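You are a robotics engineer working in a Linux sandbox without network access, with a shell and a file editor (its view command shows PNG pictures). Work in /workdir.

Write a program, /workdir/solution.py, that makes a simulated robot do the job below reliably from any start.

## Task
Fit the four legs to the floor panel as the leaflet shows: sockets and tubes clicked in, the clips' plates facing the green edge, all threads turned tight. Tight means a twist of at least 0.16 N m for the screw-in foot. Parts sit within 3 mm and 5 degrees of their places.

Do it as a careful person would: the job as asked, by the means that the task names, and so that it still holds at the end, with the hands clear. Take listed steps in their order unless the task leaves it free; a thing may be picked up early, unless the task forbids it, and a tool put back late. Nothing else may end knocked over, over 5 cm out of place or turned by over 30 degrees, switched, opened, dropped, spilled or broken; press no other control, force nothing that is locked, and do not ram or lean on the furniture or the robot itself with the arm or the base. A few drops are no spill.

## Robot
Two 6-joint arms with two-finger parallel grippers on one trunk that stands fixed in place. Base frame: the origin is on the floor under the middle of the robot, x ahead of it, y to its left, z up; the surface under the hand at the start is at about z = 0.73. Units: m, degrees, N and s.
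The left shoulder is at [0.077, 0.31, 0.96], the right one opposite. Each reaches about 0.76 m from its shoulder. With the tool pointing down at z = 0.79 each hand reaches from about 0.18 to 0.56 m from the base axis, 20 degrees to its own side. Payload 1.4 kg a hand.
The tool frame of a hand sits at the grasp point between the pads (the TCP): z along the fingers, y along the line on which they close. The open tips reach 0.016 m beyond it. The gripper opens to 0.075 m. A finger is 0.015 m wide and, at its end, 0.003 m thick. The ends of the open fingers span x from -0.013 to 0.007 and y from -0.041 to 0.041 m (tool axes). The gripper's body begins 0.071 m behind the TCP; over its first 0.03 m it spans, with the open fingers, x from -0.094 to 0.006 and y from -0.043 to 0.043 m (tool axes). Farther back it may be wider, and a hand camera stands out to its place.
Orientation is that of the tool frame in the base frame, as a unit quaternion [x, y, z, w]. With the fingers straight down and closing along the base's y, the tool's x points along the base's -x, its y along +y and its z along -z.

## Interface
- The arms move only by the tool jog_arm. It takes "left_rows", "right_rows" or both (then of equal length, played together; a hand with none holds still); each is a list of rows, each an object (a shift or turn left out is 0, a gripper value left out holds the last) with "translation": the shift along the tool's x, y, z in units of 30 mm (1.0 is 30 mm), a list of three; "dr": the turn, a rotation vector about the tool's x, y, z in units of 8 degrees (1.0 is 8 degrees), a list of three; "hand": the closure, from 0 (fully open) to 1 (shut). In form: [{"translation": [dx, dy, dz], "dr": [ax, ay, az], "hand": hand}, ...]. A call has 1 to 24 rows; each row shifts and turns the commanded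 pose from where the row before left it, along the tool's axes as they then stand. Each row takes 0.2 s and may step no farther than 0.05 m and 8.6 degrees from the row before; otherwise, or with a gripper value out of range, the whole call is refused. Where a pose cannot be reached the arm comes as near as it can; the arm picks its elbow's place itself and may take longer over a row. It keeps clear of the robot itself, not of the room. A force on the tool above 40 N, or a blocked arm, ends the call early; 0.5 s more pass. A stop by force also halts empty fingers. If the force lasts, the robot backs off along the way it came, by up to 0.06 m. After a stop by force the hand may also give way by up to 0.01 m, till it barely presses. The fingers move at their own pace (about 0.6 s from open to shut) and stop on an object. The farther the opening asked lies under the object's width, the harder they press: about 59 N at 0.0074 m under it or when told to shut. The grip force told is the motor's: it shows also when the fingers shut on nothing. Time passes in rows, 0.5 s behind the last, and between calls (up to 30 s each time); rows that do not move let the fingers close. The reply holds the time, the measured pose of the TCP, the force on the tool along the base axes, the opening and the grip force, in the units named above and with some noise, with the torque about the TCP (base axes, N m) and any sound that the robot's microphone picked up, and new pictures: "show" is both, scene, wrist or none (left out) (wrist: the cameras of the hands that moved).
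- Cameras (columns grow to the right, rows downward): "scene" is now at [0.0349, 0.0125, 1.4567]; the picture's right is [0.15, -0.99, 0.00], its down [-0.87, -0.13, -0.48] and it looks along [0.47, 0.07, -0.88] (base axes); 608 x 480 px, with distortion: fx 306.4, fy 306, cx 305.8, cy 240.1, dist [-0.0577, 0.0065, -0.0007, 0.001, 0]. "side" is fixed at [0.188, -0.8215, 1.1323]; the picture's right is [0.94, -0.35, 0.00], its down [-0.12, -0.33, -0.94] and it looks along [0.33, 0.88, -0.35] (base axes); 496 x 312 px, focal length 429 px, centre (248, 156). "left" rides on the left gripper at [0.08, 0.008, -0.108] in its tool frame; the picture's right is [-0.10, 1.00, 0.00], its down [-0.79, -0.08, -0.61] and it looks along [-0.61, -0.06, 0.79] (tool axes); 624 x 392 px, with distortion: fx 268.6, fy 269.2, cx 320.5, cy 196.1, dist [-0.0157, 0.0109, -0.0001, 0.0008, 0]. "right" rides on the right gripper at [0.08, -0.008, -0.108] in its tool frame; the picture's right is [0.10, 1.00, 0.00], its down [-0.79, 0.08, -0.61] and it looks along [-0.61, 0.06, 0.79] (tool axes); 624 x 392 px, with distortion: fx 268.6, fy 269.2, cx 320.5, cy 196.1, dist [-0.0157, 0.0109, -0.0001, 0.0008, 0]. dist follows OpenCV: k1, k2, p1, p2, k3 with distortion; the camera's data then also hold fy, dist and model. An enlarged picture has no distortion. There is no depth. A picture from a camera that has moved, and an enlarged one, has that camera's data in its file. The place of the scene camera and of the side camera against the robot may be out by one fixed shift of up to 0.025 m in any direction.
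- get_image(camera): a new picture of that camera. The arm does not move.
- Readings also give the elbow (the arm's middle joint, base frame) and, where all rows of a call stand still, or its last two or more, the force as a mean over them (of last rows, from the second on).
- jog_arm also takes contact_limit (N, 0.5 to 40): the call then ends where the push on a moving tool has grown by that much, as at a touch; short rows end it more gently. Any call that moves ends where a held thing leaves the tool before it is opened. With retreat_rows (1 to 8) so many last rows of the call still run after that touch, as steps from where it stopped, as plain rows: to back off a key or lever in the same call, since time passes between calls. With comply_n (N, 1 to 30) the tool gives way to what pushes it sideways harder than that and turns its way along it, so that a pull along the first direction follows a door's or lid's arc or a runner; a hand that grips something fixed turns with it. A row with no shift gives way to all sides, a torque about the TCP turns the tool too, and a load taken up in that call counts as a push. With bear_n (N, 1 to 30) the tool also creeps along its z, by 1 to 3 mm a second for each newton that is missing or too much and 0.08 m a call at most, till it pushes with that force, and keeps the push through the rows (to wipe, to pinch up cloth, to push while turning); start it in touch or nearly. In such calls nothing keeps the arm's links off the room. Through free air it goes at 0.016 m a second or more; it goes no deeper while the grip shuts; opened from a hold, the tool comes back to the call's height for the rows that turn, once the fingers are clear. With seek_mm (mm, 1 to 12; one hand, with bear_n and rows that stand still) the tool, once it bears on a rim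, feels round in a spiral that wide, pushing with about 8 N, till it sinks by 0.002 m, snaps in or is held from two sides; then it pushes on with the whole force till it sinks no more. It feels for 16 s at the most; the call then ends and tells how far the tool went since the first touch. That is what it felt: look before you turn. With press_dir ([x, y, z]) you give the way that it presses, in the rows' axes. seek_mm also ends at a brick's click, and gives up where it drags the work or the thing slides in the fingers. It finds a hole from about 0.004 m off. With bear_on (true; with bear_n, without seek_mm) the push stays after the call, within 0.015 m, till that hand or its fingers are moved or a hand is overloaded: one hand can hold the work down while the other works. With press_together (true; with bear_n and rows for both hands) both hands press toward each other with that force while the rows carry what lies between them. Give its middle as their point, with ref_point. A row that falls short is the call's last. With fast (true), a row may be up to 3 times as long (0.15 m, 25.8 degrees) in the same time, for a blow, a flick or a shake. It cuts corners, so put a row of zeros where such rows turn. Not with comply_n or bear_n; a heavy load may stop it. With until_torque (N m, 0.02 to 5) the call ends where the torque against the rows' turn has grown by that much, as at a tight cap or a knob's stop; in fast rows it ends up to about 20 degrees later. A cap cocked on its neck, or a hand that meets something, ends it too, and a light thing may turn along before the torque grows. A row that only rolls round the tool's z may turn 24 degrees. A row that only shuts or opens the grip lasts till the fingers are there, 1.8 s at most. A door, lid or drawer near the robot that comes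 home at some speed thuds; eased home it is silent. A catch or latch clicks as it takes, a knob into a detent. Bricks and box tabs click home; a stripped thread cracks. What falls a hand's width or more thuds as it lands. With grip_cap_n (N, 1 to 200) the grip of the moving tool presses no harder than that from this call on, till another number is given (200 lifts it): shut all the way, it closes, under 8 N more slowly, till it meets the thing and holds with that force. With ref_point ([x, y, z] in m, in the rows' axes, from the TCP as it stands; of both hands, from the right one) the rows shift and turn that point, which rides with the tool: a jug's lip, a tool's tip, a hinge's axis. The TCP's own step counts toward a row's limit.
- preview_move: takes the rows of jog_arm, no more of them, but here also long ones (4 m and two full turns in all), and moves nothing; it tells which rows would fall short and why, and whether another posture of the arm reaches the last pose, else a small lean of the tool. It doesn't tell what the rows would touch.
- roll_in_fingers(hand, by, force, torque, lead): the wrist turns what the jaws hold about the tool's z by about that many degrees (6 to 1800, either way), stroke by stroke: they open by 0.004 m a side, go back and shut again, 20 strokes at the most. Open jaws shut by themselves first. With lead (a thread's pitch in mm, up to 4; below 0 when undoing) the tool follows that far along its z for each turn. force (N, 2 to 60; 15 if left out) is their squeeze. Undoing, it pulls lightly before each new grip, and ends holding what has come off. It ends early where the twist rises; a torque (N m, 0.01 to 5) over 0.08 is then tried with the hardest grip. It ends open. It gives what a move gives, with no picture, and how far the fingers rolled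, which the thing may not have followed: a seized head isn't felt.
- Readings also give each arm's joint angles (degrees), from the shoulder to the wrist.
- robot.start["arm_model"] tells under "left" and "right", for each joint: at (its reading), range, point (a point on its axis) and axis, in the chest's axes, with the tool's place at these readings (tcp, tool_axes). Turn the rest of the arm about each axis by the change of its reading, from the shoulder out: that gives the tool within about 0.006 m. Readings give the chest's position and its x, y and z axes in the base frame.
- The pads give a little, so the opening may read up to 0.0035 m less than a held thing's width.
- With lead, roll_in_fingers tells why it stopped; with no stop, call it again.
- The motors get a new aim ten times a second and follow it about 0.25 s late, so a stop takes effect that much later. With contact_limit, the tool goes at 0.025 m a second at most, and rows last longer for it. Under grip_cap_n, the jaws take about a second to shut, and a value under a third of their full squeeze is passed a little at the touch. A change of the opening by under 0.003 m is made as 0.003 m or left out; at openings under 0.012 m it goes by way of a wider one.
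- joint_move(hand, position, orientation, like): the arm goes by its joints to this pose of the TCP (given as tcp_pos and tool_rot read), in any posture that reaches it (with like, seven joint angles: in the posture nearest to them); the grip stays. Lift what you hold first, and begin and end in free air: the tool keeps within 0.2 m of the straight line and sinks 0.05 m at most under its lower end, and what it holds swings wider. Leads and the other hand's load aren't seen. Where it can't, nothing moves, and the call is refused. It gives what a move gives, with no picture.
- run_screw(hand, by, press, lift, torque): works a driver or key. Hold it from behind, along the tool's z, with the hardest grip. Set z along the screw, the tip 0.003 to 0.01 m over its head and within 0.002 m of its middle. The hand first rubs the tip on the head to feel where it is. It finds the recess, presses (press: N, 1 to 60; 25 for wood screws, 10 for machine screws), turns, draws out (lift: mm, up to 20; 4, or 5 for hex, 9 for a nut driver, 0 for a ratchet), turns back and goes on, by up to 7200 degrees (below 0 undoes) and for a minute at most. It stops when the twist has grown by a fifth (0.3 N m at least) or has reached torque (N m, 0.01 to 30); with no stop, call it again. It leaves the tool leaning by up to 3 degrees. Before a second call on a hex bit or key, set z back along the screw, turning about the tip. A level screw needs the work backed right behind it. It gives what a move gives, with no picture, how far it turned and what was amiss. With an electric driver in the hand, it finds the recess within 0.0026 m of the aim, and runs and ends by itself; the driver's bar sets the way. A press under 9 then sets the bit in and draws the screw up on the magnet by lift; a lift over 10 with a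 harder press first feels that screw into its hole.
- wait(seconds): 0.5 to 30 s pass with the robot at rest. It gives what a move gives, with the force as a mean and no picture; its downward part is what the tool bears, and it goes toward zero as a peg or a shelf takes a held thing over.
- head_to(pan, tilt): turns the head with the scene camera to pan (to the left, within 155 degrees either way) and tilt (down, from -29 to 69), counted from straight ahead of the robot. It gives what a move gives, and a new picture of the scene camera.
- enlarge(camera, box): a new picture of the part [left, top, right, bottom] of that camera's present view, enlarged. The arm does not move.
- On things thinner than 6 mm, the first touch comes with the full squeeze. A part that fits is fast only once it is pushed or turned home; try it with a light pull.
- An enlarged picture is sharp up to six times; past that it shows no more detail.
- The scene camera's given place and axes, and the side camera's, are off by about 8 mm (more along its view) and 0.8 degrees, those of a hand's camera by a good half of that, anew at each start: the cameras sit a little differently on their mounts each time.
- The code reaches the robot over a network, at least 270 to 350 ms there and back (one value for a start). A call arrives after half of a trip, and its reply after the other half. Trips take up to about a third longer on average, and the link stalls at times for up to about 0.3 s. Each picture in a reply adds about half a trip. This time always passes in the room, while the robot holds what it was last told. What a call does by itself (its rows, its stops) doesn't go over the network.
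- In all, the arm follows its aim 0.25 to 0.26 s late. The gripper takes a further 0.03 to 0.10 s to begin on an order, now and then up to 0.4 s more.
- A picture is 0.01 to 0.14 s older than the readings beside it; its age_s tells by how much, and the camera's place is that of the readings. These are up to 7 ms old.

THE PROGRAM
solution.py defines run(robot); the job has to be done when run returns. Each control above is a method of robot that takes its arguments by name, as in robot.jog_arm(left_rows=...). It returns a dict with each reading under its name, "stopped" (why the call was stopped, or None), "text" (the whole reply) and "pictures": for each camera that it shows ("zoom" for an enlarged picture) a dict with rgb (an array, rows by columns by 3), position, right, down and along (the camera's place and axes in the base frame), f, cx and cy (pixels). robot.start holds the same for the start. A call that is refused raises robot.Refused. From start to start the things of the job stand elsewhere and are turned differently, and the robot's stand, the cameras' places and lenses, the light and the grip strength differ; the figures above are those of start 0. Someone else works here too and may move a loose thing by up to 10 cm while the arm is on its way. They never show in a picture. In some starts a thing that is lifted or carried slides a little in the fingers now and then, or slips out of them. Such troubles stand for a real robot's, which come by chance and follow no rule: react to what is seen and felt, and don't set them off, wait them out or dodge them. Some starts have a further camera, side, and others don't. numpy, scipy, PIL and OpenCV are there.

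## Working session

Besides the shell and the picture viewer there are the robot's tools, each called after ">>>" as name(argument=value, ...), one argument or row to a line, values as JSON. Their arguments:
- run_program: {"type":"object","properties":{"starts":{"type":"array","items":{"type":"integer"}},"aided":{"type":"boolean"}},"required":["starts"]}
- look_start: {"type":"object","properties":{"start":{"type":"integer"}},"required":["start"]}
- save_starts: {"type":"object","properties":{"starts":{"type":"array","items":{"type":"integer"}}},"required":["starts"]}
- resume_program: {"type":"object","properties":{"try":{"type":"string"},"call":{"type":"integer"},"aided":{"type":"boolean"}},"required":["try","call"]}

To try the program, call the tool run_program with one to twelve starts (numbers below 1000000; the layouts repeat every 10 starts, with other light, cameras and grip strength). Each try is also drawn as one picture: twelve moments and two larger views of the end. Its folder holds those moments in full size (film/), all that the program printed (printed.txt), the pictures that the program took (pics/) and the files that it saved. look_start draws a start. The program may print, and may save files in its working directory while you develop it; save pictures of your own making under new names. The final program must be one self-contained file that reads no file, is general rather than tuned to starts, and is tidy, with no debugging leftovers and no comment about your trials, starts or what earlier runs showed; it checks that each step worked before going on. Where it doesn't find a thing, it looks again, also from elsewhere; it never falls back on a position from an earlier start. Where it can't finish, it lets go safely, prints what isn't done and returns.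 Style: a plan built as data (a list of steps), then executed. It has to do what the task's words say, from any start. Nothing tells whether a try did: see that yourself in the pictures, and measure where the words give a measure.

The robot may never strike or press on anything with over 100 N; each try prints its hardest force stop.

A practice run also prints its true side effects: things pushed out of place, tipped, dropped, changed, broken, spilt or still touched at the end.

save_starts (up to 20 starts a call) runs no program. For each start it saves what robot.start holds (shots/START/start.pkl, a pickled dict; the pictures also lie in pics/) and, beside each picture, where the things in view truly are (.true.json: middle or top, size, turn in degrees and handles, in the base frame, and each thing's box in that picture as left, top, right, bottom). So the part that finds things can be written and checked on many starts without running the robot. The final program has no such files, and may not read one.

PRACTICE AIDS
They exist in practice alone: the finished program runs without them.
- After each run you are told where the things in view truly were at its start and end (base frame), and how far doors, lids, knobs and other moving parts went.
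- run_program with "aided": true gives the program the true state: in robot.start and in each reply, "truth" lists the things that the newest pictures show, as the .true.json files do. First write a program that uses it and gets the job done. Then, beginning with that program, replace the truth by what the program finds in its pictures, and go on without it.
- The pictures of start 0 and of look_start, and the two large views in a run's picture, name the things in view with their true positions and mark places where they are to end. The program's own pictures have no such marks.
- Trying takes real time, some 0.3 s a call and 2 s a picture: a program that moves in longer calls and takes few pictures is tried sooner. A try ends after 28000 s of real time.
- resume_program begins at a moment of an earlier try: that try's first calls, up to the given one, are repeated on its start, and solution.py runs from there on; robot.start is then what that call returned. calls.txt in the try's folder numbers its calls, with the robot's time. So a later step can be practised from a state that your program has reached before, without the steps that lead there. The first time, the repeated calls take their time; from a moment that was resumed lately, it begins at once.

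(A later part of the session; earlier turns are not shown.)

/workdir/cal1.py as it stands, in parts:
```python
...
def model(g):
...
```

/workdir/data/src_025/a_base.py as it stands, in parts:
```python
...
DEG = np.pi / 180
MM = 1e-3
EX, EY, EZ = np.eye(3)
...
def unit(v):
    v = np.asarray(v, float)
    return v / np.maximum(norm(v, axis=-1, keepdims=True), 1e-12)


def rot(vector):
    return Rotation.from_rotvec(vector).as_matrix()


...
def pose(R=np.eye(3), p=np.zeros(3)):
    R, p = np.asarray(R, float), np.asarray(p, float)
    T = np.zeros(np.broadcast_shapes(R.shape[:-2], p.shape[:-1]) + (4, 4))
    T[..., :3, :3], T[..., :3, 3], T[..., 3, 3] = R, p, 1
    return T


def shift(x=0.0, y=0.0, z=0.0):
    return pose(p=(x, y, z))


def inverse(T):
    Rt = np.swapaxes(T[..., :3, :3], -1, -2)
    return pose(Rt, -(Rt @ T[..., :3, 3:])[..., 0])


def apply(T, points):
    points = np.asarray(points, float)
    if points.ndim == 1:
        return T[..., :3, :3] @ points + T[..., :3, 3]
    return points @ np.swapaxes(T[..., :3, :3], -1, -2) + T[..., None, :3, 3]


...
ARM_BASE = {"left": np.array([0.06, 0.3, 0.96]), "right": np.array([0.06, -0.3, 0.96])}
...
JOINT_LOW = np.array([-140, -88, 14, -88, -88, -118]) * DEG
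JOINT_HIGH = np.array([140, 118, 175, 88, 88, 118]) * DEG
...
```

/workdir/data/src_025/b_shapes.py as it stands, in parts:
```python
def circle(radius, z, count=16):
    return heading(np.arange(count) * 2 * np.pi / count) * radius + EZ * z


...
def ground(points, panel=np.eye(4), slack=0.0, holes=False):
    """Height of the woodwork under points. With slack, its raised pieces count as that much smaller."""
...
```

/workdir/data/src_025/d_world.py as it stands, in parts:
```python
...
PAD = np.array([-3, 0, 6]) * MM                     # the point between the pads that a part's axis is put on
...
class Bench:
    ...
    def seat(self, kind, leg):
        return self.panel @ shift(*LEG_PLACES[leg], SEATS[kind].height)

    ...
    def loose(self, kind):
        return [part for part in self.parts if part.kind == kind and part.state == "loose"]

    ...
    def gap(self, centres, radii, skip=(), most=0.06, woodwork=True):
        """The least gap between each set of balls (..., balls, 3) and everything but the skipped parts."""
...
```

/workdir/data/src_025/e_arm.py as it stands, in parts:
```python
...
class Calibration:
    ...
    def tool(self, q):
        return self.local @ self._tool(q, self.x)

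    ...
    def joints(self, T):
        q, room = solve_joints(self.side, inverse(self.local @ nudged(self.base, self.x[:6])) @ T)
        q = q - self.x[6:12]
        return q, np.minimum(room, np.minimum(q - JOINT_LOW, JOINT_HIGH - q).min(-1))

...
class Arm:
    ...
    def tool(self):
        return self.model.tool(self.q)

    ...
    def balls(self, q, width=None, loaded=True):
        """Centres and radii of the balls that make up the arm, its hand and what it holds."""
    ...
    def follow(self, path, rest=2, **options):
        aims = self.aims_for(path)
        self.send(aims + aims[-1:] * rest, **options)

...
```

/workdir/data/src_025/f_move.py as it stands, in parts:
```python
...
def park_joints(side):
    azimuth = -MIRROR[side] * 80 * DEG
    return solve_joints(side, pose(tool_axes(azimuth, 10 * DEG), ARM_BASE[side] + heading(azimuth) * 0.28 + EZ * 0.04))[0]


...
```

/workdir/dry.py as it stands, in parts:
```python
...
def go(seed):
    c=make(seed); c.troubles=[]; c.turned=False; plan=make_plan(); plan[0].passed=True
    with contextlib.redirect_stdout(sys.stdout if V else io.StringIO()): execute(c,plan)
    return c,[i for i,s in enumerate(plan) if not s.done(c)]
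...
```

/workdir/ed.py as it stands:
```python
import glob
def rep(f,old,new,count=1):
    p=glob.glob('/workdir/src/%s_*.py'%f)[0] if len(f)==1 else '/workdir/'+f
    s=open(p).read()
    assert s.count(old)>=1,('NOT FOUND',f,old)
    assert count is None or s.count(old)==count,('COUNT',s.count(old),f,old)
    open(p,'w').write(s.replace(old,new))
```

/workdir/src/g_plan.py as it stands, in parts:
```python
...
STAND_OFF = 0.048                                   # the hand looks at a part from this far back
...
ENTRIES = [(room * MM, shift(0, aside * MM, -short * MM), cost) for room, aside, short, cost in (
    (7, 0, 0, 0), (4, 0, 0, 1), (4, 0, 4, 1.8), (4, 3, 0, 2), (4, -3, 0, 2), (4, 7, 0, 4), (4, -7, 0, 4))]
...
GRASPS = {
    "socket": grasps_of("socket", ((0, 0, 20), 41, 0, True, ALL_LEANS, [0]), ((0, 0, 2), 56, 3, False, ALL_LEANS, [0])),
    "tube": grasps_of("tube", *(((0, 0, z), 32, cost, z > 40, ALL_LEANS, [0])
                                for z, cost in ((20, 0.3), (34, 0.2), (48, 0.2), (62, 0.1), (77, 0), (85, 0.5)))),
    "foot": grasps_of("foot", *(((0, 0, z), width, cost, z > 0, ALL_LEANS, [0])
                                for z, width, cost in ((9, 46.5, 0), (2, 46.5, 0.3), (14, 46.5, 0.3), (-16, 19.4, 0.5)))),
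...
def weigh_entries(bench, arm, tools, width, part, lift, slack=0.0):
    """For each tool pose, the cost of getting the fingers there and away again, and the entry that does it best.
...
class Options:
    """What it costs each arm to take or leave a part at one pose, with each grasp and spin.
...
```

```bash
cd /workdir && cat src/e_arm.py; grep -n "def ground" -A22 src/b_shapes.py; grep -n "def circle" -A5 src/b_shapes.py
```

```text
# --------------------------------------------------------------------------------------
# One arm: where it truly is, and how to move it
# --------------------------------------------------------------------------------------

STIFFNESS = np.array([80, 80, 80, 10, 10, 10.0])    # N m / rad
USUAL_LAG = np.array([[0.35, 1.4, 0.7, 0.7, 0.55, 0.55], [0.35, 1.05, 0.7, 0.6, 0.55, 0.55]]) * DEG     # back, forth
ROW_SHIFT, ROW_TURN = 0.048, 8.3 * DEG


class Trouble(Exception):
    """A step went wrong; what is known of the bench may be out of date."""


class Blocked(Trouble):
    """An arm has given up pushing."""


class Hemmed(Trouble):
    """An arm may not aim any farther beyond the work, and so cannot push harder."""


class Calibration:
    """The true poses of the tool and its camera for given joint readings, learnt from the camera's fixes.

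    The unknowns are the pose of the robot's base, an offset for each joint and the camera's mount.
    """
    PRIOR = np.concatenate([[0.015] * 3, np.array([0.5, 0.5, 1, 0.7, 1, 1, 3, 3, 3]) * DEG, [0.005] * 3, [0.45 * DEG] * 3])
    PLAY = spread(0.8 * MM, 0.2)                    # what the model leaves unexplained

    def __init__(self, side, base, mount):
        self.side, self.base, self.mount = side, base, mount
        self.x = np.zeros(18)
        self.covariance = np.diag(self.PRIOR ** 2)
        self.fixes = []
        self.mount_fix = None
        self.local = np.eye(4)

    def _tool(self, q, x):
        return nudged(self.base, x[:6]) @ forward(self.side, q + x[6:12])

    def _camera(self, q, x):
        return self._tool(q, x) @ nudged(self.mount, x[12:])

    def tool(self, q):
        return self.local @ self._tool(q, self.x)

    def camera(self, q):
        return self.local @ self._camera(q, self.x)

    def lens(self):
        """The camera's pose in the tool's frame."""
        return nudged(self.mount, self.x[12:])

    def joints(self, T):
        q, room = solve_joints(self.side, inverse(self.local @ nudged(self.base, self.x[:6])) @ T)
        q = q - self.x[6:12]
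        return q, np.minimum(room, np.minimum(q - JOINT_LOW, JOINT_HIGH - q).min(-1))

    def skeleton(self, q):
        points, _, T = chain(self.side, q + self.x[6:12])
        base = self.local @ nudged(self.base, self.x[:6])
        return apply(base, points), base @ T

    def doubt(self, q, pivot):
        """Covariance of the camera's pose, as a shift of the pivot and a turn about it."""
        camera = self._camera(q, self.x)
        J = np.stack([mismatch(camera, self._camera(q, self.x + 1e-5 * e), pivot) for e in np.eye(18)], 1) / 1e-5
        return J @ self.covariance @ J.T + self.PLAY

    def learn_mount(self, lens, covariance):
        self.mount_fix = (lens, np.linalg.cholesky(np.linalg.inv(covariance)).T)
        self._solve()

    def learn(self, q, camera, pivot, covariance):
        self.fixes = self.fixes[:6] + self.fixes[6:][-24:]
        self.fixes.append((q, camera, pivot, np.linalg.cholesky(np.linalg.inv(covariance + 3 * self.PLAY)).T))
        self._solve()
        rest = mismatch(self._camera(q, self.x), camera, pivot)
        self.local = turned_about(np.eye(4), pivot, 3 * self.PLAY @ np.linalg.solve(3 * self.PLAY + covariance, rest))

    def _solve(self):
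        fixes = [np.array(column) for column in zip(*self.fixes)]

        def errors(x):
            out = [x / self.PRIOR]
            if self.mount_fix:
                lens, weight = self.mount_fix
                out.append(weight @ mismatch(nudged(self.mount, x[12:]), lens, np.zeros(3)))
            if fixes:
                q, cameras, pivots, weights = fixes
                e = (weights @ mismatch(self._camera(q, x), cameras, pivots)[..., None])[..., 0]
                out.append((e * trust[:, None]).ravel())
            return np.concatenate(out)

        trust = np.ones(len(self.fixes))
        for _ in range(3):
            now = errors(self.x)
            J = np.stack([errors(self.x + 1e-6 * e) - now for e in np.eye(18)], 1) / 1e-6
            self.covariance = np.linalg.inv(J.T @ J)
            self.x = self.x - self.covariance @ J.T @ now
            if len(trust) > 3:
                trust = 1 / np.hypot(1, norm(errors(self.x)[-6 * len(trust):].reshape(-1, 6), axis=1) / trust / 4)


class Arm:
    """Moves one arm. The joints are soft and stick, so each aim leads the wanted angle by the friction's lag."""

    def __init__(self, robot, side, base):
        self.robot, self.side = robot, side
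        self.reply = self.q = self.width = self.picture = None
        self._read(robot.start)
        mount = inverse(forward(side, self.q)) @ stated_camera(robot.start["pictures"][side])
        self.model = Calibration(side, base, mount)
        self.aim, self.goal = self.q.copy(), self.q.copy()
        self.drag = np.zeros(6)                     # the way each joint last moved
        self.lag = USUAL_LAG.copy()
        self.load = np.zeros(6)                     # joint torques that press on the work
        self.opening = OPEN
        self.held, self.grip = None, None           # the part in the fingers and its pose in the tool's frame
        self.clicked = False                        # whether a part has been heard to snap in
        self.adrift = np.inf                        # calls since the aim was exactly the robot's commanded pose

    def _read(self, reply):
        j, m = np.radians(reply[f"{self.side}_joint angles"]), MIRROR[self.side]
        q = np.array([m * j[0], j[1], j[3], j[4], m * (j[5] - np.pi / 2), m * j[6]])
        miss = reply[f"{self.side}_tcp_pos"] - forward(self.side, q)[:3, 3]
        q[:3] += np.linalg.lstsq(jacobian(self.side, q)[:3, :3], miss, rcond=0.02)[0]
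        self.reply, self.q, self.width = reply, q, reply[f"{self.side}_width"]
        self.picture = reply.get("pictures", {}).get(self.side)

    @property
    def tool(self):
        return self.model.tool(self.q)

    @property
    def wanted(self):
        return self.model.tool(self.goal)

    def balls(self, q, width=None, loaded=True):
        """Centres and radii of the balls that make up the arm, its hand and what it holds."""
        joints, T = self.model.skeleton(q)
        hand = hand_balls(self.width if width is None else width)
        if self.held and loaded:
            part = PART_BALLS[self.held.kind]
            hand = np.concatenate([hand, np.column_stack([apply(self.grip, part[:, :3]), part[:, 3]])])
        links, radii = link_balls(joints)
        return np.concatenate([apply(T, hand[:, :3]), links], -2), np.concatenate([hand[:, 3], radii])

    def jump(self, q):
        """Goes to joint angles q by the robot's own planner; this also makes the commanded pose known again."""
        T = forward(self.side, q)
        self._read(self.robot.joint_move(hand=self.side, position=T[:3, 3].tolist(),
                                         orientation=Rotation.from_matrix(T[:3, :3]).as_quat().tolist()))
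        self._rest_at(q, adrift=0)

    def _rest_at(self, q, adrift):
        self.aim, self.goal = q.copy(), q.copy()
        self.drag, self.load, self.adrift = np.zeros(6), np.zeros(6), adrift

    def _rows(self, aims, openings):
        rows, last = [], self.aim
        for aim, opening in zip(aims, openings):
            for count in itertools.count(1):
                between_aims = np.linspace(last, aim, count + 1)
                poses = forward(self.side, between_aims)
                steps = between(poses[:-1], poses[1:])
                if norm(steps[:, :3], axis=1).max() < ROW_SHIFT and norm(steps[:, 3:], axis=1).max() < ROW_TURN:
                    break
            rows += [(a, {"translation": (s[:3] / 0.03).tolist(), "dr": (s[3:] / (8 * DEG)).tolist(),
                          "hand": float(np.clip(1 - opening / OPEN, 0, 1))}) for a, s in zip(between_aims[1:], steps)]
            last = aim
        return rows

    def send(self, aims, openings=None, show=False, **options):
        """Plays joint aims as rows. Raises Trouble, with the arm at rest, where the robot ends the call early."""
        rows = self._rows(aims, [self.opening] * len(aims) if openings is None else openings)
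        calls = np.array_split(np.arange(len(rows)), -(-len(rows) // 24))
        for call in calls:
            extra = {"show": "wrist"} if show and call is calls[-1] else {}
            reply = self.robot.jog_arm(**{f"{self.side}_rows": [rows[i][1] for i in call]}, **extra, **options)
            self._read(reply)
            self.adrift += 1
            way = [self.aim] + [rows[i][0] for i in call]
            self.aim, self.opening = way[-1], OPEN * (1 - rows[call[-1]][1]["hand"])
            self.clicked |= any(word in str(reply.get("heard")) for word in ("snap", "click"))
            short = [str(value) for key, value in reply.items() if "out of reach" in key]
            lack = short and re.search(r"row (\d+).*short by ([\d.]+) m", short[0])
            if lack and self.load.any() and not reply["stopped"]:
                a, b = way[int(lack[1]) - 1:int(lack[1]) + 1]
                length = norm(between(forward(self.side, a), forward(self.side, b))[:3])
                self.aim, self.adrift = b + (a - b) * min(float(lack[2]) / max(length, MM), 1), np.inf
                raise Hemmed(f"the {self.side} arm stopped: {short[0]}")
            if reply["stopped"] or short:
                self._rest_at(self.q, adrift=np.inf)
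                why = reply["stopped"] or short[0]
                raise (Blocked if "blocked" in why else Trouble)(f"the {self.side} arm stopped: {why}")

    def _weight(self, q):
        """The shoulder's friction grows with the reach."""
        reach = 0.264 * np.sin(q[1]) + 0.252 * np.sin(q[1] + q[2] - 14 * DEG)
        return np.array([1, np.clip(reach / 0.4, 0.4, 1.5), 1, 1, 1, 1])

    def _lead(self, q):
        back, forth = self.lag * self._weight(q)
        return (forth - back) / 2 + (forth + back) / 2 * self.drag

    def aims_for(self, path, loads=None):
        """Joint aims that take the arm along a path of joint angles, with the given joint torques on the work."""
        aims = []
        for i, q in enumerate(path):
            self.drag = np.clip(self.drag + (q - self.goal) / (0.04 * DEG), -1, 1)
            self.goal = np.array(q)
            self.load = self.load if loads is None else loads[i]
            aims.append(q + self._lead(q) + self.load / STIFFNESS)
        return aims

    def follow(self, path, rest=2, **options):
        aims = self.aims_for(path)
        self.send(aims + aims[-1:] * rest, **options)

    def _learn_lag(self, before):
        """After a slow move in free air: the lag of each joint that was driven is what it still trails by."""
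        for j in np.flatnonzero(abs(self.drag) == 1):
            way = int(self.drag[j] > 0)
            trail = (self.aim[j] - self.q[j]) * self.drag[j] / self._weight(self.q)[j]
            moved = (self.q[j] - before[j]) * self.drag[j] > 0.12 * DEG
            if moved or trail > self.lag[way, j]:
                self.lag[way, j] += 0.4 * np.clip(trail - self.lag[way, j], -0.6 * DEG, 0.6 * DEG)
        self.lag = np.clip(self.lag, 0.4 * USUAL_LAG, 2 * USUAL_LAG)

    def nudge(self, step):
        """Moves the joints by a small step from where they are; those with none are left slack."""
        before = self.q
        self.goal, self.drag = self.q + step, np.sign(step)
        self.follow([self.goal])
        self._learn_lag(before)

    def line_to(self, T, step=0.012, partly=False):
        """Joint angles along the straight way from the wanted pose to pose T, or partly: as far as it can be gone."""
        start = self.wanted
        way = between(start, T)
        count = int(max(norm(way[:3]), norm(way[3:]) * 0.15) / step) + 1
        q, room = self.model.joints(np.array([nudged(start, way * (i + 1) / count) for i in range(count)]))
        if partly:
            return np.concatenate([[self.goal], q[:np.append(room > 0, False).argmin()]])
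        if room.min() < 0:
            raise Trouble(f"the {self.side} arm cannot reach that far")
        return q

    def glide(self, T, step=0.012, partly=False, **options):
        self.follow(self.line_to(T, step, partly), **options)

    def rise(self, height, **options):
        """Goes straight up, as far as it can."""
        self.glide(shift(0, 0, height) @ self.wanted, partly=True, **options)

    def draw_back(self, distance, **options):
        """Draws the hand back along its fingers, as far as it can."""
        self.glide(self.wanted @ shift(0, 0, -distance), 0.008, partly=True, **options)

    def point_jacobian(self, q, point):
        """How a point in the tool's frame moves in the board's frame with each joint (3, 6)."""
        return (apply(self.model.tool(q + 1e-5 * np.eye(6)), point) - apply(self.model.tool(q), point)).T / 1e-5

    def settle(self, T, point=PAD, within=1.5 * MM, above=0.0, tries=2):
        """Brings a point in the tool's frame to its place at pose T, in free air.

        With above, it stops that much short, so that the shoulder alone will lower it there. The big joints slip
        too far at a time, so the last of the error is taken up by the wrist. Returns the error that is left.
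        """
        q, room = self.model.joints(T)
        if room < 0:
            raise Trouble(f"the {self.side} arm cannot reach that far")
        J = self.point_jacobian(q, point)
        level = (np.eye(3) - np.outer(J[:, 1] / J[2, 1], EZ))[:2] if above else np.eye(3)[:2]
        q[1] += above / J[2, 1]
        for attempt in range(tries + 1):
            step = q - self.q
            miss, sunk, turned = level @ J @ step, J[2] @ step, norm(between(self.tool, self.model.tool(q))[3:])
            if attempt == tries or (norm(miss) < within and abs(sunk) < max(2.5 * MM, within) and turned < 1.3 * DEG):
                break
            if abs(sunk) < 2 * MM and abs(step[1:3]).max() < 1.2 * DEG and turned < 1.0 * DEG:
                step[1:3] = 0
            step *= abs(step) > np.array([0.3, 0.2, 0.3, 0, 0, 0.7]) * DEG
            step[3:5] += np.linalg.lstsq(level @ J[:, 3:5], miss - level @ J @ step, rcond=0.1)[0].clip(-DEG, DEG)
            step[3:5] *= abs(step[3:5]) * norm(J[:, 3:5], axis=0) > 0.5 * within
            self.nudge(step)
        return norm(miss)

    def lower(self, point, z):
        """Lowers a point in the tool's frame to height z by the shoulder alone, so that no other joint slips."""
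        step = np.eye(6)[1] * (z - apply(self.tool, point)[2]) / self.point_jacobian(self.q, point)[2, 1]
        self.goal, self.drag = self.q.copy(), np.zeros(6)
        self.follow(self.q + np.linspace(0.25, 1, 4)[:, None] * step)

    def bearing(self, point):
        """The joint torques with which a point in the tool's frame presses down by one newton."""
        return -self.point_jacobian(self.goal, point)[2]

    def bear(self, T, point, force):
        """Goes straight to pose T while the push at the point grows to the force."""
        path = self.line_to(T, 0.006)
        aims = self.aims_for(path, np.linspace(self.load, self.bearing(point) * force, len(path) + 1)[1:])
        self.send(aims + aims[-1:] * 2)

    def push(self, point, forces):
        """Presses down at the point with one force after the other, a row each."""
        self.send(self.aims_for([self.goal] * len(forces), np.outer(forces, self.bearing(point))))

    def twist(self):
        """The clockwise torque on what the fingers hold, from how far the joints trail; side loads are weighed out."""
        J = jacobian(self.side, self.q)
        loads = np.diag([3, 3, 3.9, 0.25, 0.25, 10]) ** 2
        friction = np.diag([0.25, 1, 0.7, 0.05, 0.05, 0.03]) ** 2
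        return -np.linalg.solve(J.T @ loads @ J + friction, J.T @ loads[:, 5]) @ (STIFFNESS * (self.goal - self.q))

    def relax(self):
        """Takes all load off the joints, so that nothing springs when the fingers open."""
        for _ in range(2 if self.load.any() else 1):
            self.load = np.zeros(6)
            self.nudge(np.zeros(6))

    def grasp(self, opening, force=200):
        """Moves the fingers, with the arm at rest."""
        self.send([self.aim] * 3, [opening] * 3, grip_cap_n=force)


195:def ground(points, panel=np.eye(4), slack=0.0, holes=False):
196-    """Height of the woodwork under points. With slack, its raised pieces count as that much smaller."""
197-    height = np.full(points.shape[:-1], TABLE_TOP)
198-    for p, blocks, bores in ((points, (BOARD, *RACKS), RACK_HOLES), (apply(inverse(panel), points), [PANEL], PANEL_HOLES)):
199-        x, y = p[..., 0], p[..., 1]
200-        for x0, x1, y0, y1, top in blocks:
201-            height[(x > x0 + slack) & (x < x1 - slack) & (y > y0 + slack) & (y < y1 - slack)] = top
202-        for hole_x, hole_y, _, radius in bores if holes else ():
203-            height[np.hypot(x - hole_x, y - hole_y) < radius + slack] = BOARD_TOP
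204-    return height
205-
206-
207-class Fingers:
208-    """The outline of the two fingers in the tool's frame, as the hand's camera sees it."""
209-    dark, round = True, False
210-    middle = np.zeros(3)
211-    EDGE = np.array([[-38.4, 0, -31.2], [-20.7, 0, -3.1], [-5.7, 0, 15.2], [4.9, 0, 15.3], [5.8, 1.5, 15.2],
212-                     [6.7, 2.2, 13.2], [7.3, 6.4, -13.5], [8.5, 12.7, -31.8]]) * MM
213-
214-    def __init__(self, width):
215-        points, tangents = [], []
216-        for a, b in zip(self.EDGE, self.EDGE[1:]):
217-            count = max(2, int(norm(b - a) / (2 * MM)))
1:def circle(radius, z, count=16):
2-    return heading(np.arange(count) * 2 * np.pi / count) * radius + EZ * z
3-
4-
5-def corners(xs, ys, zs):
6-    return np.array(list(itertools.product(xs, ys, zs)), float)
```

```bash
cd /workdir && sed -n 165,194p src/b_shapes.py; cat mk.sh exp/opt.py; cat pl.py | head -40
```

```text
                points.append(a + t[:, None] * unit(b - a))
                tangents.append(np.tile(sign * unit(b - a), (len(t), 1)))
        for x, y, z, r in holes:
            points.append(circle(r, z, 14) + [x, y, 0])
            tangents.append(-np.cross(EZ, circle(1, 0, 14)))
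        self.points, self.tangents = np.concatenate(points), np.concatenate(tangents)

    def edges(self, eye):
        return self.points, self.tangents, np.full(len(self.points), WOOD_EDGE)


SOCKET_PROFILE = [(6, -11, OUTLINE), (7.3, -9.7, OUTLINE), (7.3, 0, OUTLINE), (26, 0, OUTLINE), (27.9, 1.1, OUTLINE),
                  (28, 3.4, CREASE), (21.5, 4, CREASE), (20.5, 7, OUTLINE), (20.5, 26, CREASE), (17.7, 26, CREASE)]
SHAPES = {
    "socket": Turned(SOCKET_PROFILE + [(16.5, 4, OUTLINE)]),
    "tube": Turned([(14, 0, OUTLINE), (16, 2, OUTLINE), (16, 93, OUTLINE), (14.5, 95, OUTLINE), (11.8, 95, CREASE),
                    (10.4, 93.5, OUTLINE), (10.4, 69.5, CREASE)], stripes=[(16, 60), (16, 70), (16, 80)]),
    "foot": Turned([(8, -22, CREASE), (9.7, -20, OUTLINE), (9.7, 0, OUTLINE), (22, 0, CREASE), (23.5, 1.5, OUTLINE),
                    (23.5, 14.5, OUTLINE), (22, 16, CREASE), (19.2, 16, OUTLINE), (19.2, 17, CREASE)]),
    "clip": Clip(),
}
END_FOR_END = pose(rot(EX * np.pi), 2 * SHAPES["tube"].middle)
LEG = Turned(SOCKET_PROFILE[3:] + [(16, 26, OUTLINE), (16, 97, OUTLINE), (14.5, 99, OUTLINE), (11.8, 99, CREASE),
                                   (10.4, 97.5, OUTLINE), (10.4, 73.5, CREASE)], stripes=[(16, 64), (16, 74), (16, 84)])
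MOUNTED = {"socket": SHAPES["socket"], "tube": SHAPES["tube"].mounted(SHAPES["socket"], 0.004),
           "clip": SHAPES["clip"].mounted(LEG, 0.026), "foot": SHAPES["foot"].mounted(LEG, 0.104)}
FIXTURE_EDGES = Woodwork(RACKS, RACK_HOLES, BOARD)
PANEL_EDGES = Woodwork([PANEL], PANEL_HOLES)


#!/bin/bash
# mk.sh expfile... : build solution.py from src + dev helpers
cd /workdir; cat src/*.py exp/common.py exp/dbg.py "$@" > solution.py; python -m py_compile solution.py
MOST_TROUBLES=8
from dev import *
import time,types
t0=time.time(); src('a','b','c','d','e','g'); print('load %.1f'%(time.time()-t0),{k:len(v) for k,v in GRASPS.items()})
LAY=pickle.load(open('data/layouts.pkl','rb'))
def fake(s,parts=None):
    base=shift(-PANELS[s][0]+.001,-PANELS[s][1],0); arms={}
    for side in SIDES:
        a=Arm.__new__(Arm); a.side=side; a.model=Calibration(side,base,np.eye(4)); a.held=None; a.width=OPEN; arms[side]=a
    b=Bench(base); b.parts=[Part(k,T) for k,T in (parts or LAY[s])]
    return types.SimpleNamespace(arms=arms,bench=b,random=np.random.default_rng(0))
def simulate(c,verbose=True):
    ok=True; total=0
    for kind,legs in(('socket',(0,1,2,3)),('tube',(0,1,2,3)),('clip',(2,3)),('foot',(0,1,2,3))):
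        out=[]
        if kind=='tube':
            for i in range(4):
                t=time.time(); m=plan_making_room(c)
                if not m: break
                out.append('ROOM %s %s->%s [%.0fs]'%(m.part.kind,(m.part.middle*1e3).round(),(m.place[:3,3]*1e3).round(),time.time()-t)); m.part.pose=m.place; total+=1
        for leg in legs:
            txt=''
            for i in range(5):
                t=time.time()
                try: m=plan_next(c,kind,leg,0.)
                except Trouble as e: txt+=' FAIL %s'%[(p.middle*1e3).round() for p in c.bench.loose(kind)]; ok=False; break
                total+=1; dt=time.time()-t
                txt+=('%.0f:'%m.cost if i==0 else '>')+('' if m.part.kind==kind else '('+m.part.kind+')')+'%s%d/%d'%(m.arm.side[0].upper(),round(apply(m.grasp.tool,PAD)[2]*1e3),round(m.grasp.lean/DEG))+('[%.0fs]'%dt if dt>2 else '')
                if m.place is None:
                    m.part.pose,m.part.state,m.part.leg=c.bench.seat(kind,leg),'fitted',leg
                    if kind=='foot':
                        try: a,g,h,l=plan_strokes(c,m.part,0); txt+=' ~%s%d:%d'%(a.side[0].upper(),round(g.lean/DEG),round((h-l)/DEG))
                        except Trouble: txt+=' NOSTROKE'; ok=False
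                    break
                m.part.pose=m.place; txt+='@t%d'%round(angle(m.place[:3,2],EZ)/DEG)
            out.append(txt)
        if verbose: print('   ',kind[0],' | '.join(out))
    return ok,total
if __name__=='__main__':
    for s in map(int,sys.argv[1]):
        t=time.time(); print(s,simulate(fake(s)),'%.0fs'%(time.time()-t))
```

```bash
cd /workdir && export OMP_NUM_THREADS=1 OPENBLAS_NUM_THREADS=1; timeout 300 python dry.py 22,29,39, -v 2>&1 | tail -90 | cut -c1-220
```

```text
  take clip [-85. 342. 762.] t0 left h15 lean 0
  take clip [ 10.  10. 766.] t0 left h17 lean 32
  take foot [ 148. -400.  757.] t0 right h9 lean 30
  take foot [ 150. -500.  748.] t0 right h9 lean 25
  take foot [-50. -10. 775.] t0 left h9 lean 15
  take foot [-165.   31.  757.] t180 right h-16 lean -130
  take foot [  50. -370.  789.] t93 right h9 lean 35
  take foot [ -67. -247.  771.] t180 left h-16 lean -130
  take foot [-90. 290. 777.] t93 left h9 lean 45
  take clip [-72. -98. 792.] t0 left h12 lean -15
  take clip [-72. -99. 792.] t0 left h12 lean -15
  take clip [-72. -99. 792.] t0 left h12 lean -15
  take clip [-72. -99. 792.] t0 left h12 lean -15
While trying to slide a clip onto leg 3, its plate toward the green edge: the clip on leg 3 does not face the green edge.
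While clearing the left hand: no clear way for the left arm.
While clearing the left hand: no clear way for the left arm.
While clearing the left hand: no clear way for the left arm.
While trying to slide a clip onto leg 3, its plate toward the green edge: no clear way for the left arm.
While clearing the left hand: no clear way for the left arm.
While clearing the left hand: no clear way for the left arm.
While clearing the left hand: no clear way for the left arm.
While trying to slide a clip onto leg 3, its plate toward the green edge: no clear way for the left arm.
While clearing the left hand: no clear way for the left arm.
While clearing the left hand: no clear way for the left arm.
While clearing the left hand: no clear way for the left arm.
While trying to slide a clip onto leg 3, its plate toward the green edge: no clear way for the left arm.
While clearing the left hand: no clear way for the left arm.
While clearing the left hand: no clear way for the left arm.
While clearing the left hand: no clear way for the left arm.
While trying to slide a clip onto leg 3, its plate toward the green edge: no clear way for the left arm.
While clearing the left hand: no clear way for the left arm.
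While clearing the left hand: no clear way for the left arm.
While clearing the left hand: no clear way for the left arm.
While trying to slide a clip onto leg 3, its plate toward the green edge: no clear way for the left arm.
While clearing the left hand: no clear way for the left arm.
While clearing the left hand: no clear way for the left arm.
While clearing the left hand: no clear way for the left arm.
While trying to slide a clip onto leg 3, its plate toward the green edge: no clear way for the left arm.
While clearing the left hand: no clear way for the left arm.
While clearing the left hand: no clear way for the left arm.
While clearing the left hand: no clear way for the left arm.
29 FAIL step 10 takes 23 11s {'the clip on leg 3 does not face th<execute': 1, 'no clear way for the left arm<travel<park<survey': 6}
  take socket [ 63. 308. 757.] t0 left h20 lean 25
  take socket [-34. 265. 771.] t0 left h20 lean 10
  take socket [-161.  372.  757.] t0 left h20 lean 0
  take socket [-100.  331.  771.] t0 left h20 lean 0
  take tube [ -73. -351.  786.] t0 right h77 lean 30
  take tube [-158. -139.  755.] t90 left h62 lean 70
  take tube [ -55. -523.  746.] t90 right h48 lean -60
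  take tube [161.   1. 755.] t90 left h77 lean -90
  take tube [-70. 270. 769.] t90 left h77 lean 50
  take clip [-32. 348. 762.] t0 left h17 lean 32
  take clip [165. 303. 748.] t0 left h17 lean 32
  take foot [ 131. -365.  757.] t0 right h9 lean 30
  take foot [-165.   38.  757.] t0 left h9 lean -10
  take foot [-127. -408.  758.] t63 right h9 lean 35
  take foot [ 144. -239.  758.] t63 right h14 lean -60
  take clip [ -72. -102.  792.] t0 right h12 lean -15
  take clip [ -72. -101.  792.] t0 right h12 lean -15
  take clip [ -72. -101.  792.] t0 right h12 lean -15
  take clip [ -72. -101.  792.] t0 right h12 lean -15
While trying to slide a clip onto leg 3, its plate toward the green edge: the clip on leg 3 does not face the green edge.
While clearing the right hand: no clear way for the right arm.
While clearing the right hand: no clear way for the right arm.
While clearing the right hand: no clear way for the right arm.
While trying to slide a clip onto leg 3, its plate toward the green edge: no clear way for the right arm.
While clearing the right hand: no clear way for the right arm.
While clearing the right hand: no clear way for the right arm.
While clearing the right hand: no clear way for the right arm.
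While trying to slide a clip onto leg 3, its plate toward the green edge: no clear way for the right arm.
While clearing the right hand: no clear way for the right arm.
While clearing the right hand: no clear way for the right arm.
While clearing the right hand: no clear way for the right arm.
While trying to slide a clip onto leg 3, its plate toward the green edge: no clear way for the right arm.
While clearing the right hand: no clear way for the right arm.
While clearing the right hand: no clear way for the right arm.
While clearing the right hand: no clear way for the right arm.
While trying to slide a clip onto leg 3, its plate toward the green edge: no clear way for the right arm.
While clearing the right hand: no clear way for the right arm.
While clearing the right hand: no clear way for the right arm.
While clearing the right hand: no clear way for the right arm.
While trying to slide a clip onto leg 3, its plate toward the green edge: no clear way for the right arm.
While clearing the right hand: no clear way for the right arm.
While clearing the right hand: no clear way for the right arm.
While clearing the right hand: no clear way for the right arm.
While trying to slide a clip onto leg 3, its plate toward the green edge: no clear way for the right arm.
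While clearing the right hand: no clear way for the right arm.
While clearing the right hand: no clear way for the right arm.
While clearing the right hand: no clear way for the right arm.
39 FAIL step 10 takes 19 10s {'the clip on leg 3 does not face th<execute': 1, 'no clear way for the right arm<travel<park<survey': 6}
```

```bash
cd /workdir && export OMP_NUM_THREADS=1 OPENBLAS_NUM_THREADS=1; cat > /tmp/d39.py <<'E'
import sys; sys.argv=['dry.py','0','0']
exec(open('dry.py').read().split("if __name__")[0])
_tc=turn_clip
def turn_clip(cell,arm):
    bench,clip=cell.bench,arm.held
    p=arm.tool@arm.grip
    old=clip.pose; clip.pose=p
    askew=bench.askew(clip)
    poses = bench.seat("clip", clip.leg) @ pose(rot(np.linspace(askew, 0, int(abs(askew) / (4 * DEG)) + 2)[1:, None] * EZ))
    tools = poses @ inverse(arm.grip)
    c=weigh_entries(bench, arm, tools, arm.width, clip, 0.0)[0]
    q,room=arm.model.joints(tools); cen,rad=arm.balls(q,arm.width+0.008,loaded=False)
    print('askew %.1f'%(askew/DEG),'costs',c.round(1),'room',(room/DEG).round(1),'gap',(bench.gap(cen,rad,[clip])*1e3).round(1),'grip',(apply(inverse(arm.grip),PAD)*1e3).round(1),'w',arm.width,file=sys.stderr)
    _tc(cell,arm)
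_ch=clear_hand
def clear_hand(cell,arm):
    _ch(cell,arm)
    if abs(arm.goal - park_joints(arm.side)).max() > DEG:
        print('clear',arm.side,'w',arm.width,'gap',cell.bench.gap(*arm.balls(arm.q)),'q',(arm.q/DEG).round(),'room',arm.model.joints(arm.tool)[1]/DEG,(arm.tool[:3,3]*1e3).round(),file=sys.stderr)
MOST_TRIES=2
for s in (39,29,22,85): print(s,file=sys.stderr); go(s)
E
python /tmp/d39.py 2>&1 | cut -c1-200 | head -60 || true; cp /tmp/d39.py d39.py; python d39.py 2>&1 | cut -c1-200 | head -60
```

```text
39
askew 13.8 costs [2.9 inf inf inf] room [9.4 7.9 6.5 5.2] gap [6.1 6.1 6.1 6.1] grip [-32.2  21.5  12. ] w 0.0045000000000000005
askew 10.3 costs [inf inf inf] room [7.9 6.5 5.2] gap [6.1 6.1 6.1] grip [-32.2  21.5  12. ] w 0.0045000000000000005
askew 10.3 costs [inf inf inf] room [7.9 6.5 5.2] gap [6.1 6.1 6.1] grip [-32.2  21.5  12. ] w 0.0045000000000000005
askew 10.3 costs [inf inf inf] room [7.9 6.5 5.2] gap [6.1 6.1 6.1] grip [-32.2  21.5  12. ] w 0.0045000000000000005
clear right w 0.013500000000000002 gap 0.012844574965536594 q [ 58.  61.  45.  87.  12. -40.] room 1.3661652780540567 [-103.  -70.  861.]
clear right w 0.013500000000000002 gap 0.012844574965536594 q [ 58.  61.  45.  87.  12. -40.] room 1.3661652780540567 [-103.  -70.  861.]
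29
askew -13.5 costs [3.1 4.7 inf inf] room [11.1  9.7  8.3  7. ] gap [6.1 6.1 6.1 6.1] grip [-32.2 -21.5  12. ] w 0.0045000000000000005
askew -6.8 costs [inf inf] room [8.3 7. ] gap [6.1 6.1] grip [-32.2 -21.5  12. ] w 0.0045000000000000005
askew -6.8 costs [inf inf] room [8.3 7. ] gap [6.1 6.1] grip [-32.2 -21.5  12. ] w 0.0045000000000000005
askew -6.8 costs [inf inf] room [8.3 7. ] gap [6.1 6.1] grip [-32.2 -21.5  12. ] w 0.0045000000000000005
clear left w 0.013500000000000002 gap 0.012500000596046447 q [-57.  61.  46.  88. -11.  38.] room 0.21007132729518355 [-101. -130.  855.]
clear left w 0.013500000000000002 gap 0.012500000596046447 q [-57.  61.  46.  88. -11.  38.] room 0.21007132729518355 [-101. -130.  855.]
22
askew -11.8 costs [2.5 4.  inf] room [11.9 10.2  8.7] gap [6.1 6.1 6.1] grip [-32.2 -21.5  12. ] w 0.0045000000000000005
askew -3.9 costs [inf] room [8.7] gap [6.1] grip [-32.2 -21.5  12. ] w 0.0045000000000000005
askew -3.9 costs [inf] room [8.7] gap [6.1] grip [-32.2 -21.5  12. ] w 0.0045000000000000005
askew -3.9 costs [inf] room [8.7] gap [6.1] grip [-32.2 -21.5  12. ] w 0.0045000000000000005
clear left w 0.013500000000000002 gap 0.012500000596046447 q [-53.  56.  48.  87. -10.  37.] room 1.1737139713973808 [-99.  68. 855.]
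clear left w 0.013500000000000002 gap 0.012500000596046447 q [-53.  56.  48.  87. -10.  37.] room 1.1737139713973808 [-99.  68. 855.]
85
askew -8.5 costs [inf inf inf] room [7.1 5.8 4.7] gap [6.1 6.1 6.1] grip [-32.2 -21.5  12. ] w 0.0045000000000000005
askew -8.5 costs [inf inf inf] room [7.1 5.8 4.7] gap [6.1 6.1 6.1] grip [-32.2 -21.5  12. ] w 0.0045000000000000005
askew -8.5 costs [inf inf inf] room [7.1 5.8 4.7] gap [6.1 6.1 6.1] grip [-32.2 -21.5  12. ] w 0.0045000000000000005
askew -8.5 costs [inf inf inf] room [7.1 5.8 4.7] gap [6.1 6.1 6.1] grip [-32.2 -21.5  12. ] w 0.0045000000000000005
clear left w 0.013500000000000002 gap 0.012500000596046447 q [-51.  61.  43.  87. -12.  44.] room 1.1147700247821577 [-102.   71.  855.]
clear left w 0.013500000000000002 gap 0.012500000596046447 q [-51.  61.  43.  87. -12.  44.] room 1.1147700247821577 [-102.   71.  855.]
39
askew 13.8 costs [2.9 inf inf inf] room [9.4 7.9 6.5 5.2] gap [6.1 6.1 6.1 6.1] grip [-32.2  21.5  12. ] w 0.0045000000000000005
askew 10.3 costs [inf inf inf] room [7.9 6.5 5.2] gap [6.1 6.1 6.1] grip [-32.2  21.5  12. ] w 0.0045000000000000005
askew 10.3 costs [inf inf inf] room [7.9 6.5 5.2] gap [6.1 6.1 6.1] grip [-32.2  21.5  12. ] w 0.0045000000000000005
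askew 10.3 costs [inf inf inf] room [7.9 6.5 5.2] gap [6.1 6.1 6.1] grip [-32.2  21.5  12. ] w 0.0045000000000000005
clear right w 0.013500000000000002 gap 0.012844574965536594 q [ 58.  61.  45.  87.  12. -40.] room 1.3661652780540567 [-103.  -70.  861.]
clear right w 0.013500000000000002 gap 0.012844574965536594 q [ 58.  61.  45.  87.  12. -40.] room 1.3661652780540567 [-103.  -70.  861.]
29
askew -13.5 costs [3.1 4.7 inf inf] room [11.1  9.7  8.3  7. ] gap [6.1 6.1 6.1 6.1] grip [-32.2 -21.5  12. ] w 0.0045000000000000005
askew -6.8 costs [inf inf] room [8.3 7. ] gap [6.1 6.1] grip [-32.2 -21.5  12. ] w 0.0045000000000000005
askew -6.8 costs [inf inf] room [8.3 7. ] gap [6.1 6.1] grip [-32.2 -21.5  12. ] w 0.0045000000000000005
askew -6.8 costs [inf inf] room [8.3 7. ] gap [6.1 6.1] grip [-32.2 -21.5  12. ] w 0.0045000000000000005
clear left w 0.013500000000000002 gap 0.012500000596046447 q [-57.  61.  46.  88. -11.  38.] room 0.21007132729518355 [-101. -130.  855.]
clear left w 0.013500000000000002 gap 0.012500000596046447 q [-57.  61.  46.  88. -11.  38.] room 0.21007132729518355 [-101. -130.  855.]
22
askew -11.8 costs [2.5 4.  inf] room [11.9 10.2  8.7] gap [6.1 6.1 6.1] grip [-32.2 -21.5  12. ] w 0.0045000000000000005
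askew -3.9 costs [inf] room [8.7] gap [6.1] grip [-32.2 -21.5  12. ] w 0.0045000000000000005
askew -3.9 costs [inf] room [8.7] gap [6.1] grip [-32.2 -21.5  12. ] w 0.0045000000000000005
askew -3.9 costs [inf] room [8.7] gap [6.1] grip [-32.2 -21.5  12. ] w 0.0045000000000000005
clear left w 0.013500000000000002 gap 0.012500000596046447 q [-53.  56.  48.  87. -10.  37.] room 1.1737139713973808 [-99.  68. 855.]
clear left w 0.013500000000000002 gap 0.012500000596046447 q [-53.  56.  48.  87. -10.  37.] room 1.1737139713973808 [-99.  68. 855.]
85
askew -8.5 costs [inf inf inf] room [7.1 5.8 4.7] gap [6.1 6.1 6.1] grip [-32.2 -21.5  12. ] w 0.0045000000000000005
askew -8.5 costs [inf inf inf] room [7.1 5.8 4.7] gap [6.1 6.1 6.1] grip [-32.2 -21.5  12. ] w 0.0045000000000000005
askew -8.5 costs [inf inf inf] room [7.1 5.8 4.7] gap [6.1 6.1 6.1] grip [-32.2 -21.5  12. ] w 0.0045000000000000005
askew -8.5 costs [inf inf inf] room [7.1 5.8 4.7] gap [6.1 6.1 6.1] grip [-32.2 -21.5  12. ] w 0.0045000000000000005
clear left w 0.013500000000000002 gap 0.012500000596046447 q [-51.  61.  43.  87. -12.  44.] room 1.1147700247821577 [-102.   71.  855.]
clear left w 0.013500000000000002 gap 0.012500000596046447 q [-51.  61.  43.  87. -12.  44.] room 1.1147700247821577 [-102.   71.  855.]
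```

```bash
cd /workdir && export OMP_NUM_THREADS=1 OPENBLAS_NUM_THREADS=1; python - <<'E'
from ed import rep
rep('g','''        under, round_about = (ground(centres[:, :, None] + radii[:, None, None] * circle(1, 0), bench.panel, holes=holes)
                              for radii, holes in ((balls[:, 3] + MM, True), (balls[:, 3] + 0.022, False)))
''','''        under, round_about = (ground(centres[:, :, None] + radii[:, None, None] * disc, bench.panel, holes=holes)
                              for radii, holes in ((balls[:, 3] + MM, True), (balls[:, 3] + 0.022, False)))
''')
rep('g','''    for R in ways:
        poses = pose(R, grid''','''    disc = np.concatenate([circle(1, 0), circle(0.55, 0, 9)])
    for R in ways:
        poses = pose(R, grid''')
rep('h','''    tools = poses @ inverse(arm.grip)
    clear = np.isfinite(weigh_entries(bench, arm, tools, arm.width, clip, 0.0)[0])
    count = int(np.append(clear, False).argmin())
    if count:
        arm.follow(arm.model.joints(tools[:count])[0])
''','''    way_out = np.array([shift(0, 0, -back) for back in (0, 0.012, 0.03, STAND_OFF)])
    q, room = arm.model.joints(poses @ inverse(arm.grip) @ way_out[:, None])
    gap = bench.gap(*arm.balls(q, arm.width + 0.008, loaded=False), [clip]).min(0)
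    count = int(np.append((room[0] > 2 * DEG) & (room[1] > 0) & (gap > 2 * MM), False).argmin())
    if count:
        arm.follow(q[0, :count])
''')
rep('f','''    def route(self, arm, q, width):
        """The quickest clear path to joint angles q, in rows that are the shorter the closer things are."""
        def raised(joints):
            T = arm.model.tool(joints)
            inward = unit((apply(arm.model.base, ARM_BASE[arm.side]) - T[:3, 3]) * [1, 1, 0])
            moves = [EZ * 0.05, EZ * 0.11, EZ * 0.05 + inward * 0.04, EZ * 0.12 + inward * 0.07, -T[:3, 2] * 0.07]
            options, room = arm.model.joints(pose(p=np.array(moves)) @ T)
            return [[]] + [[option] for option in options[room > 3 * DEG]]

        ups, downs = raised(arm.goal), raised(q)
        high = np.array([(arm.goal[0] + q[0]) / 2, 5 * DEG, 85 * DEG, 55 * DEG, 0, (arm.goal[5] + q[5]) / 2])
        rounds = [[[]], [a + b for a, b in zip(ups[1:], downs[1:])], [a + b for a in ups for b in downs],
                  [a + [high] + b for a in ups for b in downs]]
        best = (np.inf, None, None, 0)
        for vias in rounds:
''','''    def _climb(self, arm, q, width):
        """A way out of a narrow place: small steps of the joints, each to where there is most room and height."""
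        way = [q]
        while len(way) < 16 and self.bench.gap(*arm.balls(way[-1], width)) < 0.045:
            steps = self.random.uniform(-1, 1, (150, 6)) * np.array([1.2, 2, 2, 3, 3, 3]) * DEG
            tries = np.clip(way[-1] + steps, JOINT_LOW + DEG, JOINT_HIGH - DEG)
            centres, radii = arm.balls(tries, width)
            way.append(tries[(self.bench.gap(centres, radii) + 0.3 * centres[..., 2].min(1)).argmax()])
        return way[1:]

    def _detours(self, arm, q, width):
        """Lists of ways to joint angles q, as their corners; the plainest come first."""
        def raised(joints):
            T = arm.model.tool(joints)
            inward = unit((apply(arm.model.base, ARM_BASE[arm.side]) - T[:3, 3]) * [1, 1, 0])
            moves = [EZ * 0.05, EZ * 0.11, EZ * 0.05 + inward * 0.04, EZ * 0.12 + inward * 0.07, -T[:3, 2] * 0.07]
            options, room = arm.model.joints(pose(p=np.array(moves)) @ T)
            return [[]] + [[option] for option in options[room > 3 * DEG]]

        yield [[]]
        ups, downs = raised(arm.goal), raised(q)
        high = np.array([(arm.goal[0] + q[0]) / 2, 5 * DEG, 85 * DEG, 55 * DEG, 0, (arm.goal[5] + q[5]) / 2])
        yield [a + b for a, b in zip(ups[1:], downs[1:])]
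        yield [a + b for a in ups for b in downs]
        yield [a + [high] + b for a in ups for b in downs]
        up, down = self._climb(arm, arm.goal, width), self._climb(arm, q, width)[::-1]
        yield [up + down, up + [high] + down]

    def route(self, arm, q, width):
        """The quickest clear path to joint angles q, in rows that are the shorter the closer things are."""
        best = (np.inf, None, None, 0)
        for vias in self._detours(arm, q, width):
''')
E
timeout 500 python dry.py 22,29,39,85,86,136,166,179,83,148, 2>&1 | cut -c1-220
```

```text
22 ok takes 19 10s 
29 ok takes 20 9s 
39 ok takes 16 8s 
85 ok takes 19 10s 
86 ok takes 18 10s 
136 ok takes 15 4s 
166 ok takes 18 11s 
179 ok takes 20 11s 
83 ok takes 18 7s 
148 ok takes 18 8s 
```

```bash
cd /workdir && export OMP_NUM_THREADS=1 OPENBLAS_NUM_THREADS=1; cat > d12.py <<'E'
import sys; sys.argv=['dry.py','0','0']
exec(open('dry.py').read().split("if __name__")[0])
MOST_TRIES=2
for s in (12,38,41,82,124,91):
    c,left=go(s)
    print(s,left[:1])
    if not left: continue
    for p in c.bench.loose('tube'):
        ax=p.pose[:3,2]; print('  tube',(p.middle*1e3).round(),'axis',round(np.arctan2(ax[1],ax[0])/DEG),'base',(c.bench.base[:2,3]*1e3).round())
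        o=Options(c.bench,'tube',p.pose,GRASPS['tube'],list(c.arms.values()),p,step=10)
        best=[]
        for a,arm in enumerate(c.arms.values()):
            ok=np.isfinite(o.costs[a]); tools=o.tools[ok]
            if not len(tools): continue
            gi=np.argwhere(ok)[:,0]
            for room,offset,cost in ENTRIES+[(.002,shift(0,0,-.008),0)]:
                at=tools@offset
                way=[at @ shift(0, 0, -back) for back in (0, 0.018, STAND_OFF)] + [shift(0, 0, up) @ at for up in (.02,.04)]
                q,jr=arm.model.joints(np.array(way)); cen,rad=arm.balls(q,.032+2*room,loaded=False)
                rad2=rad+np.clip(0.3 * rad - 0.5 * MM, 0, 5 * MM)
                gap=c.bench.gap(cen,rad2,[p],.008).min(0); gap[jr.min(0)<2*DEG]=-1
                i=gap.argmax(); per=c.bench.gap(cen[:,i,:,None],rad2[:,None],[p],.008).min(0); k=per.argmin()
                best.append((round(gap[i]*1e3,1),arm.side,room,tuple((offset[:3,3]*1e3).round()),round(GRASPS['tube'][gi[i]].lean/DEG),'ball',k,round(rad[k]*1e3)))
        for b in sorted(best)[::-1][:3]: print('     ',b)
E
python d12.py 2>&1 | sed 's/np.float64//g;s/np.int64//g'
```

```text
12 [9]
  tube [  70. -171.  755.] axis -180 base [-476. -110.]
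      ((0.4), 'right', 0.002, ((0.0), (0.0), (-8.0)), -80, 'ball', (0), 2)
      ((-0.2), 'left', 0.002, ((0.0), (0.0), (-8.0)), -50, 'ball', (2), 2)
      ((-1.1), 'right', 0.004, ((0.0), (-3.0), (0.0)), -60, 'ball', (27), 2)
38 [9]
  tube [ 165. -255.  755.] axis 101 base [-526.  -60.]
      ((1.6), 'right', 0.002, ((0.0), (0.0), (-8.0)), -90, 'ball', (22), 2)
      ((-1.3), 'right', 0.004, ((0.0), (7.0), (0.0)), -90, 'ball', (22), 2)
      ((-1.3), 'right', 0.004, ((0.0), (-7.0), (0.0)), 90, 'ball', (0), 2)
41 [9]
  tube [166. -36. 755.] axis -81 base [-476. -110.]
      ((1.8), 'left', 0.002, ((0.0), (0.0), (-8.0)), -110, 'ball', (9), 4)
      ((-0.4), 'left', 0.004, ((0.0), (-7.0), (0.0)), -110, 'ball', (15), 11)
      ((-0.7), 'left', 0.004, ((0.0), (0.0), (-4.0)), -110, 'ball', (15), 11)
82 [9]
  tube [161.   2. 755.] axis 87 base [-476.   90.]
      ((-0.1), 'right', 0.004, ((0.0), (7.0), (0.0)), -90, 'ball', (22), 2)
      ((-2.1), 'right', 0.004, ((0.0), (3.0), (0.0)), -90, 'ball', (22), 2)
      ((-2.1), 'right', 0.004, ((0.0), (0.0), (-4.0)), -90, 'ball', (57), 14)
124 [9]
  tube [162. -41. 755.] axis -95 base [-476.  -10.]
      ((0.1), 'left', 0.002, ((0.0), (0.0), (-8.0)), 120, 'ball', (56), 13)
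      ((-2.5), 'left', 0.004, ((0.0), (0.0), (-4.0)), 110, 'ball', (57), 14)
      ((-2.6), 'left', 0.004, ((0.0), (7.0), (0.0)), 120, 'ball', (24), 2)
91 [9]
  tube [ 167. -398.  755.] axis 79 base [-476.   90.]
      ((4.3), 'right', 0.002, ((0.0), (0.0), (-8.0)), -90, 'ball', (22), 2)
      ((-0.1), 'right', 0.004, ((0.0), (7.0), (0.0)), -90, 'ball', (22), 2)
      ((-0.1), 'right', 0.004, ((0.0), (0.0), (-4.0)), -90, 'ball', (22), 2)
```

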